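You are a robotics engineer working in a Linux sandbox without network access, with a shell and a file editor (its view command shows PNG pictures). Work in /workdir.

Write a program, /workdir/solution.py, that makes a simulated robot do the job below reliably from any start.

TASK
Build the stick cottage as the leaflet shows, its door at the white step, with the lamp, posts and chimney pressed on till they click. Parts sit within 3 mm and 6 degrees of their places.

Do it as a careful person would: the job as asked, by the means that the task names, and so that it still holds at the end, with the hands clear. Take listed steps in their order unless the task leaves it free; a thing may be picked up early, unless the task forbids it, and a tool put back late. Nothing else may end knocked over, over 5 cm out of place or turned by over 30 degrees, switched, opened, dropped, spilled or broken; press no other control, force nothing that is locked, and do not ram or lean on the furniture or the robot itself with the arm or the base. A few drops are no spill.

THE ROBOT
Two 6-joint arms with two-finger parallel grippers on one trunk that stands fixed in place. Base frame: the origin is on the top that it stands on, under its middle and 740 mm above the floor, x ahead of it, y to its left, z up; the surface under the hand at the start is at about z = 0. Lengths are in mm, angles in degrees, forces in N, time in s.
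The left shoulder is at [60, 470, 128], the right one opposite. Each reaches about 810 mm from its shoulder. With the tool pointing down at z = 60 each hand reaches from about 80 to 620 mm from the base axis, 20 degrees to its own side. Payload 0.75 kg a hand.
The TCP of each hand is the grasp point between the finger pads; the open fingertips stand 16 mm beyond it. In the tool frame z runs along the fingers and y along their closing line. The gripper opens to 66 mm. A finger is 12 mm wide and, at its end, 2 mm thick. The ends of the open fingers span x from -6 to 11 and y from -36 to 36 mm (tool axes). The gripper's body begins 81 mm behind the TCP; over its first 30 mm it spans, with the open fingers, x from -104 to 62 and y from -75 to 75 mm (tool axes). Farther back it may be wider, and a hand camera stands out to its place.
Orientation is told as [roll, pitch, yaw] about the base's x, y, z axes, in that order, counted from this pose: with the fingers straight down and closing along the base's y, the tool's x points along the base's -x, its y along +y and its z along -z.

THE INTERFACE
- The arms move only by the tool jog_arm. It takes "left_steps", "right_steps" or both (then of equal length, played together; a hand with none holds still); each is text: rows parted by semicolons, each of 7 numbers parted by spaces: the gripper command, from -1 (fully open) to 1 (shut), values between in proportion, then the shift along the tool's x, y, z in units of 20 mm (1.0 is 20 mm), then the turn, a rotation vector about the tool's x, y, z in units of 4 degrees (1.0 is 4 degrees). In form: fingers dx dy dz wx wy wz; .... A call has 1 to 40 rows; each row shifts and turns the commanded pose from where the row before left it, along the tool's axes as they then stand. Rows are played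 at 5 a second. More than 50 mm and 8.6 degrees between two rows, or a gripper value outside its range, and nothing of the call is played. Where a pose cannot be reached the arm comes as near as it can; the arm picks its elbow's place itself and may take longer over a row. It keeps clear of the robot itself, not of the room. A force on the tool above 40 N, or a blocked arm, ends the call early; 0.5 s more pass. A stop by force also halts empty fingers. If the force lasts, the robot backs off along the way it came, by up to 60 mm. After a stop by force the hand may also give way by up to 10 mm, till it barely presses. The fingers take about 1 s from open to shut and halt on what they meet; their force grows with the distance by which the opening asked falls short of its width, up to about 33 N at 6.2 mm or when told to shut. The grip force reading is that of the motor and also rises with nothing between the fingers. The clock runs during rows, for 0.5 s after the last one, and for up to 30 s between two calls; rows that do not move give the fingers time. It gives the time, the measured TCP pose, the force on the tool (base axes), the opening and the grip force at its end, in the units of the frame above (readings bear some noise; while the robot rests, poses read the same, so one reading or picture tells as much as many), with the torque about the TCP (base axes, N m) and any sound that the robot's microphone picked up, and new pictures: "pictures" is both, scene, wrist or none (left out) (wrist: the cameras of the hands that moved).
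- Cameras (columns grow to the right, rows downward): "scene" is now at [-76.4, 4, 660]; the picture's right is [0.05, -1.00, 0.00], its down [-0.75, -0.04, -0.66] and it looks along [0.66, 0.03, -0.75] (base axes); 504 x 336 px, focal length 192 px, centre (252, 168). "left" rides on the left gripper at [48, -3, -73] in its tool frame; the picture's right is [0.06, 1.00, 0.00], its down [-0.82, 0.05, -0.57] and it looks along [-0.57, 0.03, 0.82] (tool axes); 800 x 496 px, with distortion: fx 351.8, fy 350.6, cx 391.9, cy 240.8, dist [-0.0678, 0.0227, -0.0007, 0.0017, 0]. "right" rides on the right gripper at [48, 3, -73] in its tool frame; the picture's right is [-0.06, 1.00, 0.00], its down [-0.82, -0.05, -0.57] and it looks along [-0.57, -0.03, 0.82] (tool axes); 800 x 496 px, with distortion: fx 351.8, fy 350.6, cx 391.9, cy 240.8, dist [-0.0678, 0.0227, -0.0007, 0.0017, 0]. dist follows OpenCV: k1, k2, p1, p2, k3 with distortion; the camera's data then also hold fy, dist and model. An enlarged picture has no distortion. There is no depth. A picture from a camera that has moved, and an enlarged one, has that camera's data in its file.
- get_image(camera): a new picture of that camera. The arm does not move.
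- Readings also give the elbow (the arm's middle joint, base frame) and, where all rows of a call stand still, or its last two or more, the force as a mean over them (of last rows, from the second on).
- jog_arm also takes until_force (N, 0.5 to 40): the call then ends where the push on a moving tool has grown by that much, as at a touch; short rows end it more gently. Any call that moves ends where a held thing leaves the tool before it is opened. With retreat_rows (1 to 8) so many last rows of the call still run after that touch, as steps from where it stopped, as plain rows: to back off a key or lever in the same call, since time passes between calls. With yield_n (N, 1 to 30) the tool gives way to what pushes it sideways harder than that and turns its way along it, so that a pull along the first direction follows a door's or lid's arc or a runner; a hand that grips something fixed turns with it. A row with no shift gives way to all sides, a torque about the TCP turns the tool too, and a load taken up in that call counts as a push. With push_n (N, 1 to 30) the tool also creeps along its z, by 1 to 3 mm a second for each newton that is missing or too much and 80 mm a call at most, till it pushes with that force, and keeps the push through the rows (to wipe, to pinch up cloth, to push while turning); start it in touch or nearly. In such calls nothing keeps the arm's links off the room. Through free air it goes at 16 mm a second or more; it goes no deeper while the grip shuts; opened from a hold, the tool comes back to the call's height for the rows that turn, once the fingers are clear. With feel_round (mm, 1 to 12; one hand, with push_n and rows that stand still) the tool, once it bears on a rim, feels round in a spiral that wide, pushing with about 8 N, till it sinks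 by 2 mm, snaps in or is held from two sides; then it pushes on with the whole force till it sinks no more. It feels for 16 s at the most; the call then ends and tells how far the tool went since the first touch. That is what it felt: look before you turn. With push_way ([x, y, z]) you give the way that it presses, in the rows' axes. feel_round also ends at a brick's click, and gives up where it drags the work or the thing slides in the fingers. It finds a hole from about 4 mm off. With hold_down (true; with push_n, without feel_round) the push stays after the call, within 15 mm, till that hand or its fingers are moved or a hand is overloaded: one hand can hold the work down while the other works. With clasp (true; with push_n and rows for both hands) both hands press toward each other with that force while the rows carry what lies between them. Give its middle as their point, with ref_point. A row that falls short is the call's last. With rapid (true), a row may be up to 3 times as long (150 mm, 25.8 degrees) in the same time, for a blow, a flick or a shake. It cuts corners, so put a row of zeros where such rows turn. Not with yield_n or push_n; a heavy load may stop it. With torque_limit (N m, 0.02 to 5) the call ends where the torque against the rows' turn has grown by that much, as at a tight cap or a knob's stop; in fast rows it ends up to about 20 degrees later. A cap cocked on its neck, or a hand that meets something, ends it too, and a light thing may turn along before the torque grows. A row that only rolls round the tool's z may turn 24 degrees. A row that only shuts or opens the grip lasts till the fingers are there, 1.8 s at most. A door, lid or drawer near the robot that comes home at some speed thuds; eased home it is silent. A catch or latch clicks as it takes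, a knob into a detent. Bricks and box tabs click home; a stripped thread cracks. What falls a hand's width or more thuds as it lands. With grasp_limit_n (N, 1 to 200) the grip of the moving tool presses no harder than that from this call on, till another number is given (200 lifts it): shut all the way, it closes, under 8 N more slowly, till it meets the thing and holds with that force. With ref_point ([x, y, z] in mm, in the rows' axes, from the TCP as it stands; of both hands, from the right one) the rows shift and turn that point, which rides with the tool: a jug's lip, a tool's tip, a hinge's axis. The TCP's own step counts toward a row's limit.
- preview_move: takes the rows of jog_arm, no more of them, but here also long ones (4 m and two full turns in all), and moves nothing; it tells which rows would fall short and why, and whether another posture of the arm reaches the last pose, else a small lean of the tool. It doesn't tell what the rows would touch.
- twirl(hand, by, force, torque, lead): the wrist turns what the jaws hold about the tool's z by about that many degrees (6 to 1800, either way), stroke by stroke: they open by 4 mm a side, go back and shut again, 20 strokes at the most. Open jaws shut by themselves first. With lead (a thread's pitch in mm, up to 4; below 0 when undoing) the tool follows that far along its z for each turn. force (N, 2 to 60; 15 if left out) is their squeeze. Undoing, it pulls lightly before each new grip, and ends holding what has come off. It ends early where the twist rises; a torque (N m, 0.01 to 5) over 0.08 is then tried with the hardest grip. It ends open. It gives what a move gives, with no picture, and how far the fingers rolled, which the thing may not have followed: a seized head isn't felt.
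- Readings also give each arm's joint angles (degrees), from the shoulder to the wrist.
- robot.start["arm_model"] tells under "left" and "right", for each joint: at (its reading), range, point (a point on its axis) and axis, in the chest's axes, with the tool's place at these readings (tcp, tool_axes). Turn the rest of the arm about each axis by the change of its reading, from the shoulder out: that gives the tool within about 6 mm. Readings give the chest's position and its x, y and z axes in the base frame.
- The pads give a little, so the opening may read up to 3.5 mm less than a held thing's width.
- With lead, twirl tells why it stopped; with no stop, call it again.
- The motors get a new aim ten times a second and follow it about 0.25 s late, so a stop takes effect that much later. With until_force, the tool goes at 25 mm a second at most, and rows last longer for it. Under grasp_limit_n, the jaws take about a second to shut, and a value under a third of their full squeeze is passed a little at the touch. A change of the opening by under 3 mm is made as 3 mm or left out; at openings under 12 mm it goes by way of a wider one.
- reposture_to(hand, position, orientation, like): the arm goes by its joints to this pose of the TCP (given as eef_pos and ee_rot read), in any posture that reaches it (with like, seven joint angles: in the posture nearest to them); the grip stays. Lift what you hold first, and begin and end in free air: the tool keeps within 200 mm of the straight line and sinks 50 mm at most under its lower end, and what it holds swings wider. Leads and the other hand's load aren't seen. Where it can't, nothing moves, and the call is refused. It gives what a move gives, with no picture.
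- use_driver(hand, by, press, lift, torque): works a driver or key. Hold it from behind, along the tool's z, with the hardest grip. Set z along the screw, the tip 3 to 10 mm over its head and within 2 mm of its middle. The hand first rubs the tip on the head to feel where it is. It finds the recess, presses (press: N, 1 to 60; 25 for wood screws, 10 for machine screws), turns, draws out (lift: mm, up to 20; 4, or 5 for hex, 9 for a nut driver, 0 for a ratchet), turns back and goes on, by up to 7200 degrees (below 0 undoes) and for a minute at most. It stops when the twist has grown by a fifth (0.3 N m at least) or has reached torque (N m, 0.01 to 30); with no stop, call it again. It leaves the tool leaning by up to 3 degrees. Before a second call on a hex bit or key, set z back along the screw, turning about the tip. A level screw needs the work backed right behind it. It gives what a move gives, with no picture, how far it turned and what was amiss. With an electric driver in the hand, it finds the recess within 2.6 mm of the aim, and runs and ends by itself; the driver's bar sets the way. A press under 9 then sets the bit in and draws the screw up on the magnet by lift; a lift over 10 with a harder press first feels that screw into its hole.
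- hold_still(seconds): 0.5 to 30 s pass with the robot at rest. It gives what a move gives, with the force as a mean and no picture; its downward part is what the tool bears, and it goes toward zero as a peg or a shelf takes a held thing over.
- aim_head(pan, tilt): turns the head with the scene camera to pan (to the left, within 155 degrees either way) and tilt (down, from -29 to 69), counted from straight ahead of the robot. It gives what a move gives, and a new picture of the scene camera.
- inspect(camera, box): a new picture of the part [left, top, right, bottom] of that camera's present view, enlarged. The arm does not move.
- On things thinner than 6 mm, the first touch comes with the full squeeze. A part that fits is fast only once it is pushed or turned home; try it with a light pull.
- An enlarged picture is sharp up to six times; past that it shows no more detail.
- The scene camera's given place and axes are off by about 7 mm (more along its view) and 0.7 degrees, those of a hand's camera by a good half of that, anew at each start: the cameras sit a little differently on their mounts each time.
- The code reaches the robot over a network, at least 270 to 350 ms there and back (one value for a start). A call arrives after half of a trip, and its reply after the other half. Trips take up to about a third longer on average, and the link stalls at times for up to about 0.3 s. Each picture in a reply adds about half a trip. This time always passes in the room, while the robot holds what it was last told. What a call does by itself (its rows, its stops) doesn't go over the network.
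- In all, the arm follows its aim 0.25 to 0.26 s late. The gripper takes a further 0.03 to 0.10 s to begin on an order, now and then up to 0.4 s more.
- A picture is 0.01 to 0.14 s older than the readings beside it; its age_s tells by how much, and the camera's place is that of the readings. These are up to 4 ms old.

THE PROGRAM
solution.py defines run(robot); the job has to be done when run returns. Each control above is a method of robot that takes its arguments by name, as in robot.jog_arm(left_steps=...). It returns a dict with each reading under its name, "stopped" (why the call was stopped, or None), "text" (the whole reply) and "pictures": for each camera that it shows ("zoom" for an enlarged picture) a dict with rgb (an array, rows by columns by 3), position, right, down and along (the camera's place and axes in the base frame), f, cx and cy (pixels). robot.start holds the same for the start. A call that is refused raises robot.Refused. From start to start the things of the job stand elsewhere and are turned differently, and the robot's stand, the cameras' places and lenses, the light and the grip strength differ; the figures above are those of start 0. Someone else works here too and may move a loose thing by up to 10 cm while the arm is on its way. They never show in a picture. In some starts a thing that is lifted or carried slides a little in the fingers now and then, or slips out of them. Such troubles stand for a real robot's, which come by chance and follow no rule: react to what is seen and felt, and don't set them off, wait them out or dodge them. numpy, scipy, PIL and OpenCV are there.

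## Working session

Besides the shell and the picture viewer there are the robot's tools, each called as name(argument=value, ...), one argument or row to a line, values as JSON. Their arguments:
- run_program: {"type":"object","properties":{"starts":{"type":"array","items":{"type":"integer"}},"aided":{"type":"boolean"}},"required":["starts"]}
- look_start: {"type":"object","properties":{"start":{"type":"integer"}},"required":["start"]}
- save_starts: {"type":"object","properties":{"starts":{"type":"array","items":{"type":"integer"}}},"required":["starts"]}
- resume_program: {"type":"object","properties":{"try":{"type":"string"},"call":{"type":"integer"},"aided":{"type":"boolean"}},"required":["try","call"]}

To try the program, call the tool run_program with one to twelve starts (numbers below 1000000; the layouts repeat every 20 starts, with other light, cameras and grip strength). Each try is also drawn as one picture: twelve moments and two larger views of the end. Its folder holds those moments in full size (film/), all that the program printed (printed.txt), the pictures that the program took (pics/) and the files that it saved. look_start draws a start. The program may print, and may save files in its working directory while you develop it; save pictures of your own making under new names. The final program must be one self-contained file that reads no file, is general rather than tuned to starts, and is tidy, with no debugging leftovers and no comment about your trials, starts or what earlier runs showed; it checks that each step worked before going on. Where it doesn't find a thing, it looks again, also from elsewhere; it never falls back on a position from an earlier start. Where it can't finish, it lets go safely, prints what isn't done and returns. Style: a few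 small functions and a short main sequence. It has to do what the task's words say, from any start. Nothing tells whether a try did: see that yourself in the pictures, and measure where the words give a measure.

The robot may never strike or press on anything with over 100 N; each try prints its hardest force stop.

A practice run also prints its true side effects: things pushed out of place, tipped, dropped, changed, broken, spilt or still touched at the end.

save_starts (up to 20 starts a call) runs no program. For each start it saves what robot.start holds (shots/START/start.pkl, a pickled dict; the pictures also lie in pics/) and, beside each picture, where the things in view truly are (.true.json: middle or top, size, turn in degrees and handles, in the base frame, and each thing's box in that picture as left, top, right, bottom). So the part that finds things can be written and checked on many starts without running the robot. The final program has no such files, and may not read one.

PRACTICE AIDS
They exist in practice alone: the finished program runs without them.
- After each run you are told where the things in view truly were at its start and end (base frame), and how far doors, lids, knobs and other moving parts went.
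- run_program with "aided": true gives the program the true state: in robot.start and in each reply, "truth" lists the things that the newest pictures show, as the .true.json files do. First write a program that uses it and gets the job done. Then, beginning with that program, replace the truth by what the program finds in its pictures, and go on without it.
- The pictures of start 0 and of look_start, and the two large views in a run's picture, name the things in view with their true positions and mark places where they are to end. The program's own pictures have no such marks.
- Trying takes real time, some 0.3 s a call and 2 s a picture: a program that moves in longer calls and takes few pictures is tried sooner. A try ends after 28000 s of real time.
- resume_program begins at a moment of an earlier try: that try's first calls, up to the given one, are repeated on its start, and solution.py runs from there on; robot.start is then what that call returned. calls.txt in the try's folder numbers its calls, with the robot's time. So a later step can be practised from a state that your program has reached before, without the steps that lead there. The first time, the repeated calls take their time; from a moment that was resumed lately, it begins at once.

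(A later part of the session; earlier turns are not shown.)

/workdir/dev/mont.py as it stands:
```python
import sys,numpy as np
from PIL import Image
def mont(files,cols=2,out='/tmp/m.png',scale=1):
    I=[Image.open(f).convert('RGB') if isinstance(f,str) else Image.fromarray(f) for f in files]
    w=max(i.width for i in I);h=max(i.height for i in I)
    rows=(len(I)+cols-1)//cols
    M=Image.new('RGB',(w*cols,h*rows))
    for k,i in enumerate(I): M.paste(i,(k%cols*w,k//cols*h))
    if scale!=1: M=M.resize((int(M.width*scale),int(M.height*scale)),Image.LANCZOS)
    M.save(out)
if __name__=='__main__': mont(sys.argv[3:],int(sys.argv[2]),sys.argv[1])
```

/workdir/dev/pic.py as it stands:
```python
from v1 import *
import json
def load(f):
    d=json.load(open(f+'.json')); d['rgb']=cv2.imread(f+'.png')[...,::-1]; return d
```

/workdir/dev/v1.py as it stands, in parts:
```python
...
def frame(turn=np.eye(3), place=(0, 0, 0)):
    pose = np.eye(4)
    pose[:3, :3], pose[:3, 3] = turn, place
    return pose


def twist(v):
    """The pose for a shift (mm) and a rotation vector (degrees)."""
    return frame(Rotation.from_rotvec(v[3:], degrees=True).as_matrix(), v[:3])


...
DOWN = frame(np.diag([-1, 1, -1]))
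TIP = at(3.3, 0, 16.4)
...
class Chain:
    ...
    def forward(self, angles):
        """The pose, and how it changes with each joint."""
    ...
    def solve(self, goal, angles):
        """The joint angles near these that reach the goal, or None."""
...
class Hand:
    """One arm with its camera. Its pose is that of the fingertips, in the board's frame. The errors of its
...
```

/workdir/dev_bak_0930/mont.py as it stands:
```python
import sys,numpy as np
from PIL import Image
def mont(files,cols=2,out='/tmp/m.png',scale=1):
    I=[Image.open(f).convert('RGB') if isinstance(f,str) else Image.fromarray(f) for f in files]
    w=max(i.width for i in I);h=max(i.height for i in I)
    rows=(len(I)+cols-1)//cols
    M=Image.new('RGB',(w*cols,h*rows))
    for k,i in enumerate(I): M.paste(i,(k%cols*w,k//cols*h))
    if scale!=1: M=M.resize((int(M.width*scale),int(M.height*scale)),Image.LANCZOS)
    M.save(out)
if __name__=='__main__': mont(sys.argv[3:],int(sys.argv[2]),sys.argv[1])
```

```bash
cd /workdir; cat > /tmp/j3.py <<'E'
from pic import *
import sys,glob
from scipy.optimize import least_squares
rows=[]
for R,s in (('runs/021_start3',3),('runs/021_start15',15),('runs/021_start19',19)):
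  L=pickle.load(open(R+'/log.pkl','rb')); st=pickle.load(open(f'shots/{s}/start.pkl','rb'))
  class Rb: start=st
  for n in('left','right'):
    h=Hand(Rb,n,np.eye(4)); cmd=frame(DOWN[:3,:3],(h.read@inv(TIP))[:3,3]); cmd=h.read@inv(TIP); A=[]
    for l in L:
        if l[0]=='play' and l[1]==n:
            for x in l[2]: cmd=cmd@twist(x)
            aim=h.chain.solve(cmd@TIP,l[3])
            J=h.chain.forward(l[3])[1]*180/np.pi; F=np.array(l[5]); M=np.array(l[6])+np.cross(-l[4][:3,:3]@TIP[:3,3]/1000,F)
            tau=-(J[:3].T@F/1000+J[3:].T@M)
            if aim is not None and len(l[2])>8: A.append(np.r_[aim-l[3],tau,l[7],l[3],norm(l[4][:2,3]-h.chain.point[1,:2]),len(l[2])])
    A=np.array(A); print(R,n,len(A))
    for j in range(6):
        X=np.c_[A[:,6+j],np.ones(len(A)),A[:,24]/400]; c=np.linalg.lstsq(X,A[:,j],rcond=None)[0]
        o=f'  j{j} K {57.3/c[0]:.0f} off {c[1]:.2f}+{c[2]:.2f}r res {np.std(X@c-A[:,j]):.2f} | tau by heading:'
        for lo,hi in((0,330),(330,440),(440,800)):
            for sg in(-1,1):
                m=(A[:,12+j]==sg)&(A[:,24]>lo)&(A[:,24]<hi)
                o+=f' {np.median(A[m,6+j])*c[0]:5.2f}~{np.std(A[m,6+j])*c[0]:.2f}' if m.sum()>2 else '      -    '
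            o+=' |'
        print(o)
E
./py /tmp/j3.py
```

```text
runs/021_start3 left 72
  j0 K -429 off -0.34+0.18r res 0.23 | tau by heading:      -          -     |  0.02~-0.04      -     | -0.03~-0.06 -0.01~-0.10 |
  j1 K 288 off 2.95+-2.51r res 0.85 | tau by heading:      -          -     |      -      0.24~0.05 |  0.08~0.18  0.18~0.41 |
  j2 K 304 off -0.50+0.33r res 0.62 | tau by heading:      -          -     |      -      0.25~0.08 | -0.57~0.05  0.47~0.23 |
  j3 K -1915 off -1.35+0.88r res 0.24 | tau by heading:      -          -     | -0.01~-0.00      -     | -0.00~-0.01  0.00~-0.00 |
  j4 K -570 off -0.16+-0.07r res 0.40 | tau by heading:      -          -     | -0.02~-0.01      -     | -0.23~-0.11  0.26~-0.03 |
  j5 K 20 off 0.63+-0.46r res 0.29 | tau by heading:      -          -     |      -      0.09~0.04 | -0.16~0.11  0.16~0.10 |
runs/021_start3 right 36
  j0 K 118 off 0.49+-0.40r res 0.25 | tau by heading: -0.08~0.06      -     |      -          -     | -0.03~0.14  0.08~0.13 |
  j1 K 199 off 0.95+-1.48r res 0.63 | tau by heading:      -      0.21~0.01 |      -      0.21~0.08 |  0.10~0.10  0.28~0.47 |
  j2 K 289 off 0.17+-0.25r res 0.31 | tau by heading:      -      0.20~0.11 |      -      0.15~0.10 | -0.44~0.09  0.50~0.19 |
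  j3 K 445 off -0.74+0.87r res 0.23 | tau by heading:      -          -     | -0.01~0.02      -     | -0.01~0.02  0.01~0.02 |
  j4 K -496 off 0.42+-0.41r res 0.24 | tau by heading: -0.00~-0.01      -     | -0.00~-0.02      -     | -0.21~-0.11  0.16~-0.02 |
  j5 K 29 off 0.89+-0.80r res 0.20 | tau by heading: -0.15~0.07      -     |      -          -     | -0.18~0.05  0.18~0.03 |
runs/021_start15 left 68
  j0 K 125 off 1.60+-1.32r res 0.53 | tau by heading: -0.07~0.06      -     | -0.02~0.10  0.05~0.08 | -0.10~0.11  0.10~0.10 |
  j1 K 721 off 5.78+-4.01r res 2.03 | tau by heading:      -      0.05~0.01 | -0.00~0.00  0.08~0.02 |  0.06~0.22  0.07~0.10 |
  j2 K 398 off -7.49+4.52r res 3.66 | tau by heading:      -      0.14~0.01 |      -      0.15~0.08 | -0.44~0.25  0.36~0.28 |
  j3 K 45 off -1.29+1.15r res 0.58 | tau by heading:      -     -0.24~0.12 | -0.14~0.26  0.05~0.08 | -0.15~0.22  0.02~0.24 |
  j4 K 412 off 9.03+-6.13r res 3.47 | tau by heading:  0.00~0.01      -     |  0.01~0.09      -     |  0.27~0.21 -0.27~0.08 |
  j5 K 230 off 2.48+-2.01r res 0.97 | tau by heading: -0.01~0.01      -     | -0.02~0.01      -     | -0.02~0.01  0.02~0.01 |
runs/021_start15 right 56
  j0 K 122 off 0.10+-0.26r res 0.25 | tau by heading: -0.02~0.07  0.15~0.07 |      -      0.16~0.06 | -0.05~0.11 -0.03~0.07 |
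  j1 K 14371 off 1.38+-2.09r res 0.72 | tau by heading:      -      0.00~0.00 |      -     -0.00~0.00 |  0.00~0.00  0.00~0.00 |
  j2 K 205 off -0.19+0.22r res 0.33 | tau by heading:      -      0.31~0.08 |      -      0.61~0.19 | -0.76~0.08  0.70~0.33 |
  j3 K 247 off 0.46+0.19r res 0.20 | tau by heading: -0.04~0.03  0.00~0.03 |  0.04~0.01      -     | -0.04~0.03  0.03~0.03 |
  j4 K -305 off 0.37+-0.45r res 0.25 | tau by heading: -0.04~-0.02      -     | -0.25~-0.12      -     | -0.35~-0.18  0.33~-0.04 |
  j5 K 19 off -0.30+0.18r res 0.22 | tau by heading: -0.18~0.12      -     |      -      0.17~0.18 | -0.21~0.14  0.20~0.07 |
runs/021_start19 left 68
  j0 K 100 off 0.10+-0.15r res 0.24 | tau by heading: -0.06~0.12      -     | -0.14~0.14  0.21~0.07 | -0.11~0.15  0.06~0.12 |
  j1 K 461 off 1.12+-1.04r res 0.50 | tau by heading:      -      0.07~0.02 |      -      0.12~0.09 |  0.05~0.03  0.15~0.14 |
  j2 K 306 off -0.74+0.94r res 0.27 | tau by heading:      -      0.23~0.09 | -0.51~0.06  0.19~0.10 | -0.51~0.10  0.19~0.26 |
  j3 K 224 off -0.18+0.44r res 0.23 | tau by heading: -0.06~0.07 -0.02~0.03 | -0.05~0.05  0.02~0.06 | -0.05~0.02  0.02~0.02 |
  j4 K -826 off 1.15+-1.09r res 0.22 | tau by heading: -0.02~-0.03      -     | -0.01~-0.04  0.10~-0.01 | -0.01~-0.08  0.12~-0.02 |
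  j5 K 21 off -0.39+0.17r res 0.24 | tau by heading: -0.19~0.11  0.22~0.06 | -0.25~0.08  0.21~0.06 | -0.27~0.09  0.26~0.07 |
runs/021_start19 right 14
  j0 K 846 off 0.19+-0.30r res 0.10 | tau by heading:      -          -     |      -          -     | -0.03~0.02      -     |
  j1 K 1432 off 0.70+-0.41r res 0.22 | tau by heading:      -          -     |      -          -     |      -      0.05~0.03 |
  j2 K 417 off -0.56+0.75r res 0.40 | tau by heading:      -          -     |      -          -     |      -      0.11~0.14 |
  j3 K 54 off -0.07+0.54r res 0.14 | tau by heading:      -          -     |      -          -     | -0.30~0.18      -     |
  j4 K 1077 off 0.30+-0.43r res 0.29 | tau by heading:      -          -     |      -          -     |  0.01~0.03      -     |
  j5 K -54 off 0.25+-0.43r res 0.23 | tau by heading:      -          -     |      -          -     |  0.08~-0.04      -     |
```

```bash
cd /workdir; sed -i "s/X=np.c_\[A\[:,6+j\].*/c=[1,0,0]/; s/o=f'  j{j} K.*/o=f'  j{j}'/; s/for j in range(6):/for j in (0,1,2,4):/" /tmp/j3.py; ./py /tmp/j3.py | head -25; grep -n "in \[\|press 6\|=====" runs/021_start19/printed.txt | cut -c1-120
```

```text
runs/021_start3 left 72
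  j0      -          -     | -0.13~0.27      -     |  0.25~0.47  0.06~0.76 |
  j1      -          -     |      -      1.20~0.24 |  0.39~0.91  0.90~2.07 |
  j2      -          -     |      -      1.31~0.42 | -3.02~0.28  2.49~1.20 |
  j4      -          -     |  0.21~0.15      -     |  2.25~1.11 -2.58~0.30 |
runs/021_start3 right 36
  j0 -0.16~0.13      -     |      -          -     | -0.06~0.28  0.17~0.27 |
  j1      -      0.73~0.02 |      -      0.72~0.27 |  0.35~0.34  0.97~1.62 |
  j2      -      1.03~0.58 |      -      0.77~0.49 | -2.23~0.44  2.50~0.94 |
  j4  0.01~0.08      -     |  0.03~0.20      -     |  1.79~0.94 -1.39~0.20 |
runs/021_start15 left 68
  j0 -0.15~0.14      -     | -0.05~0.21  0.10~0.17 | -0.23~0.24  0.22~0.22 |
  j1      -      0.64~0.15 | -0.03~0.05  1.01~0.24 |  0.75~2.78  0.93~1.25 |
  j2      -      0.97~0.07 |      -      1.03~0.56 | -3.07~1.74  2.48~1.94 |
  j4  0.02~0.08      -     |  0.08~0.66      -     |  1.91~1.52 -1.97~0.56 |
runs/021_start15 right 56
  j0 -0.05~0.15  0.31~0.15 |      -      0.35~0.12 | -0.11~0.23 -0.06~0.14 |
  j1      -      0.63~0.14 |      -     -0.32~0.87 |  0.31~0.30  0.61~0.99 |
  j2      -      1.12~0.29 |      -      2.20~0.69 | -2.73~0.28  2.51~1.20 |
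  j4  0.21~0.10      -     |  1.32~0.66      -     |  1.85~0.96 -1.78~0.19 |
runs/021_start19 left 68
  j0 -0.11~0.21      -     | -0.25~0.24  0.37~0.12 | -0.19~0.27  0.11~0.22 |
  j1      -      0.60~0.16 |      -      1.00~0.74 |  0.41~0.27  1.20~1.13 |
  j2      -      1.23~0.46 | -2.72~0.32  1.03~0.53 | -2.75~0.56  0.99~1.39 |
  j4  0.23~0.38      -     |  0.15~0.51 -1.48~0.09 |  0.18~1.12 -1.72~0.35 |
3:===== lamp lean 0 t 14.5
18:  in [-1.02  1.22  0.11  0.   -0.93  0.14] [0.8, 2.4, 3.7] None
19:  press 6 [-1.11  1.13 -0.24 -0.29 -1.14  0.05] [-3.2, -8.0, 7.8] None 
23:===== back right post lean 0 t 7.9
41:  in [ 0.18 -0.24  0.15  0.28 -0.33 -0.09] [-0.1, -0.9, 2.0] None
42:  press 6 [ 0.18  0.09 -0.65  0.38 -0.33 -0.09] [-2.3, 3.0, 8.6] None 
46:===== front right post lean 0 t 171.2
64:  in [-0.07  0.19 -0.3   0.26 -0.22 -0.45] [-0.6, 0.9, 4.1] None
65:  press 6 [-0.07  0.19 -0.5   0.26 -0.22 -0.45] [0.8, -6.3, 13.5] None 
69:===== back left post lean 0 t 242.1
84:  in [-1.39 -1.13  0.39 -0.54 -0.    0.3 ] [0.8, -0.6, 2.6] None
85:  press 6 [-1.48 -1.    0.09 -0.44 -0.    0.4 ] [-1.8, 3.5, 7.9] None 
89:===== front left post lean 0 t 315.2
109:  in [ 0.43  0.39  0.1   0.26 -1.4  -0.81] [1.1, -1.1, 6.6] None
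110:  press 6 [ 0.33  0.29 -0.01  0.27 -1.7  -0.81] [0.0, 1.1, 9.2] None 
114:===== plain wall lean 0 t 395.7
136:  in [-3.9   0.31 51.94 -0.12  0.28  0.5 ] [-3.7, 8.6, -2.8] None
144:===== left window wall lean 0 t 484.9
155:  in [ 0.19  0.54 49.88 -0.12 -0.35  0.26] [-3.2, 7.1, -1.8] None
164:===== right window wall lean 0 t 95.9
```

```bash
cd /workdir; ls runs/021_start15/pics | grep true | head -3; grep -n "=====" runs/021_start15/printed.txt; ls runs/021_start15/film; ./py - <<'E'
import glob
from mont import mont
fs=sorted(glob.glob('runs/021_start15/pics/*right.png')); print([f[-13:-10] for f in fs])
mont(fs[:8]+fs[-22:-10],4,'/tmp/a.png',.45)
E
```

```text
2:===== lamp lean 0 t 15.5
23:===== back right post lean 5 t 8.5
46:===== front right post lean 0 t 177.2
67:===== back left post lean 0 t 248.7
88:===== front left post lean 0 t 317.1
113:===== plain wall lean 0 t 401.4
141:===== left window wall lean 0 t 496.7
168:===== right window wall lean 0 t 99.2
187:===== door wall lean 0 t 658.7
218:===== roof lean 0 t 757.3
243:===== chimney lean 0 t 839.7
00_0s.png
01_47s.png
02_75s.png
03_113s.png
04_170s.png
05_242s.png
06_307s.png
07_430s.png
08_599s.png
09_790s.png
10_845s.png
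11_941s.png
['000', '002', '008', '013', '017', '019', '025', '037', '049', '056', '301', '304', '306', '310', '315', '319', '327', '333', '336', '338', '342', '349', '355', '359', '363', '372', '377', '380', '382', '386', '393', '397', '409', '415', '418', '420', '424', '432', '446', '452']
```

View /tmp/a.png

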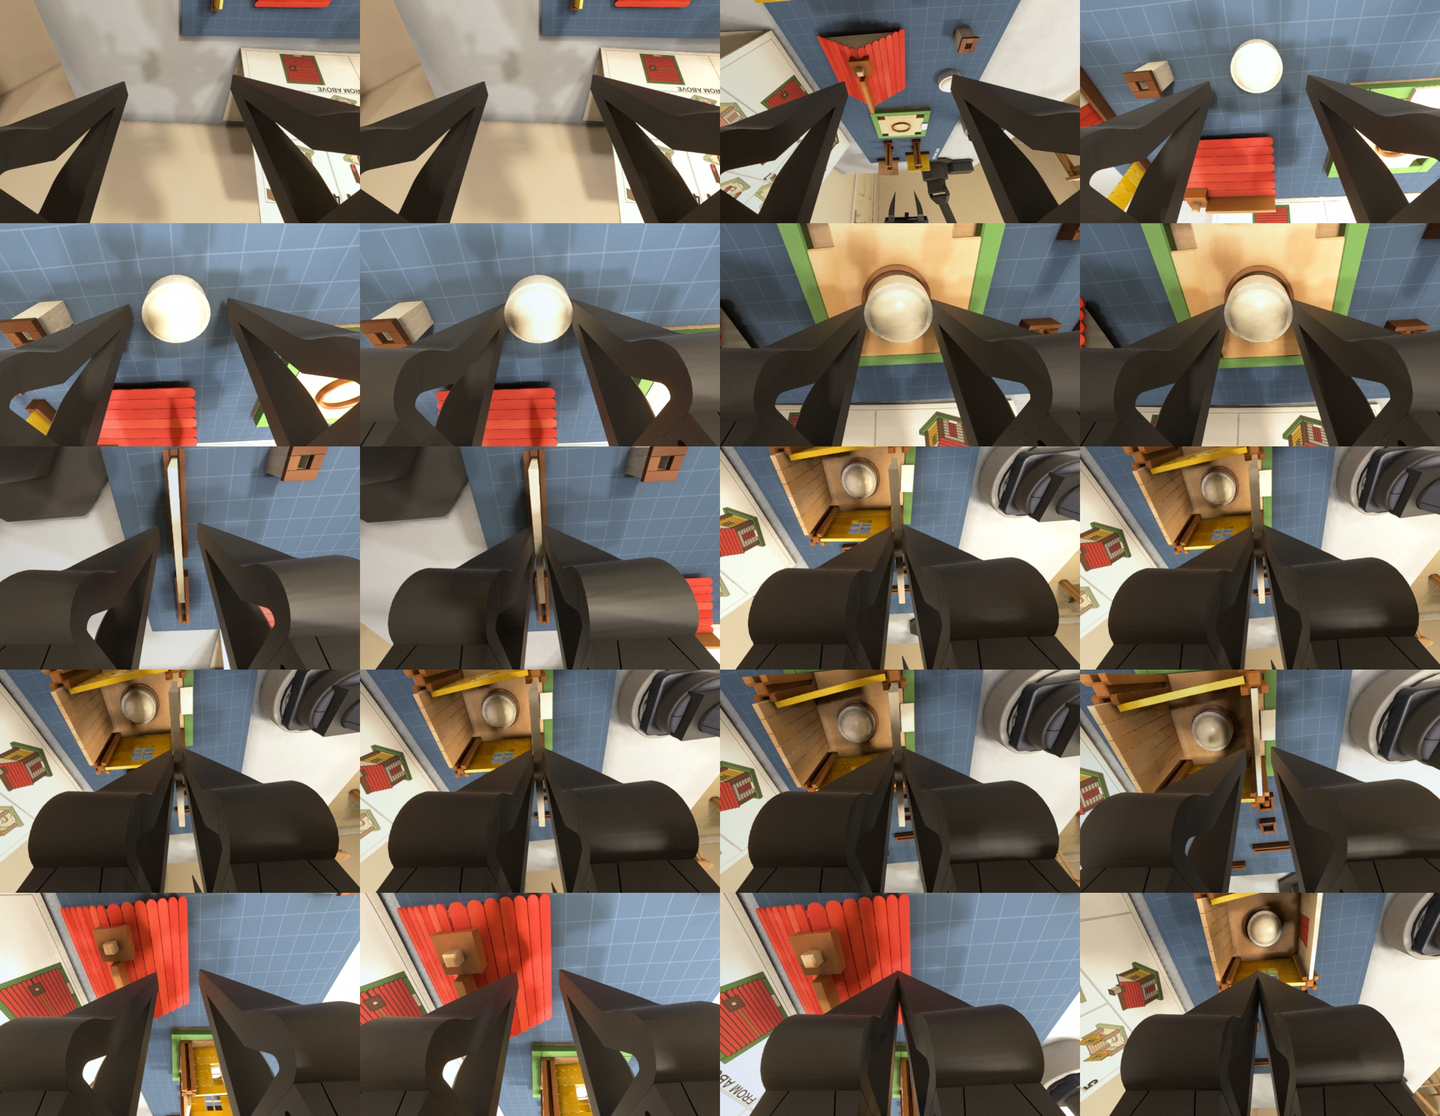

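```bash
cd /workdir; ./py - <<'E'
import glob,cv2,numpy as np
from mont import mont
fs=sorted(glob.glob('runs/021_start15/film/*.png'))
for f in fs:
    I=cv2.imread(f).astype(float); m=(I[...,2]>2.2*I[...,1])&(I[...,2]>150); m[:I.shape[0]*2//5]=0; m[:,:I.shape[1]*11//20]=0; p=np.argwhere(m); print(f[-12:],I.shape,len(p),np.percentile(p,[5,50,95],0).ravel() if len(p) else '')
E
grep -n "" runs/021_start15/calls.txt | sed -n 1,12p | tr '\n' ';'; sed -n 23,45p runs/021_start15/printed.txt | grep -v "by reading" | cut -c1-130
```

```text
lm/00_0s.png (400, 640, 3) 641 [174. 353. 191. 363. 203. 376.]
m/01_47s.png (400, 640, 3) 613 [174. 353. 191. 363. 202. 375.]
m/02_75s.png (400, 640, 3) 613 [174. 353. 191. 363. 202. 375.]
/03_113s.png (400, 640, 3) 624 [174.15 353.   191.   363.   202.   375.  ]
/04_170s.png (400, 640, 3) 624 [174.15 353.   191.   363.   202.   375.  ]
/05_242s.png (400, 640, 3) 623 [174. 353. 191. 363. 202. 375.]
/06_307s.png (400, 640, 3) 625 [174.2 353.  191.  363.  202.  375. ]
/07_430s.png (400, 640, 3) 626 [174. 353. 191. 363. 202. 375.]
/08_599s.png (400, 640, 3) 634 [174.65 353.   191.   363.   203.   375.  ]
/09_790s.png (400, 640, 3) 292 [166. 352. 181. 358. 190. 364.]
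/10_845s.png (400, 640, 3) 297 [165. 352. 181. 359. 190. 365.]
/11_941s.png (400, 640, 3) 298 [165.  352.  181.  358.5 190.  365. ]
1:1 0.8 s get_image;2:2 2.1 s get_image;3:3 8.5 s jog_arm;4:4 8.9 s get_image;5:5 15.5 s jog_arm;6:6 15.9 s get_image;7:7 17.0 s inspect;8:8 20.5 s jog_arm;9:9 26.6 s jog_arm;10:10 27.0 s get_image;11:11 31.6 s jog_arm;12:12 33.7 s jog_arm;===== back right post lean 5 t 8.5
  seen [ 0.14  0.41 -0.   -0.13  0.15  0.13] 0.73 hand [ -3.65  -0.38 -43.25  -0.4   -0.13   0.23]
  seen [-0.15 -0.42  0.   -0.08 -0.06  0.45] 0.68 hand [ 3.12  0.54  1.14 -0.09  0.04  0.51]
  held [-0.33 -4.37  2.79 -0.22  0.42 -0.94] 0.61 w 15.0
     plot [-0.24  0.46 -0.09] 0.6 [1.11 0.26 0.07] [-0.12 -0.03  0.05] [ 0.28 -0.12  0.03]
     held change [ 0.04 -1.79 -0.6  -1.51 -0.28 -1.43] 0.63 [ 0.04  0.16 -0.29] [ 0.13  1.44 -0.46] [ 0.83 -0.55  0.32]
   by sight   [-2.11  3.15 -0.12  1.74  0.53  1.21]
     plot [-0.01  0.4  -0.03] 0.62 [ 0.72  0.23 -0.03] [-0.26 -0.12  0.  ] [ 0.15 -0.02 -0.01]
     held change [0.03 0.06 0.47 0.03 0.05 0.31] 0.67 [ 0.03 -0.08 -1.13] [ 0.11  1.21 -0.52] [ 0.67 -0.17  0.34]
   by sight   [ 0.54 -2.42 -0.19 -0.04  0.17  0.01]
  in [ 2.62 -2.09  9.42 -1.01 -0.99 -0.05] [-3.8, 9.3, 7.9] None
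  press 6 [ 2.63 -2.61  9.32 -1.11 -0.99 -0.05] [-2.1, 6.9, 13.3] None 
  press 20 [ 2.34 -3.36  9.12 -1.31 -1.   -0.14] [0.2, 1.7, 27.2] None 
  press 26 [ -0.74   4.76 -12.52   1.54  -0.05  -0.33] [3.6, -7.4, 22.3] None SNAP
     plot [-1.22  1.97  0.47] 0.64 [ 0.7   0.12 -0.  ] [-0.28 -0.06 -0.05] [0.2  0.02 0.01]
  FINAL back right post [ 0.04 -0.39 -1.   -0.34  0.29 -1.11] 0.73
```

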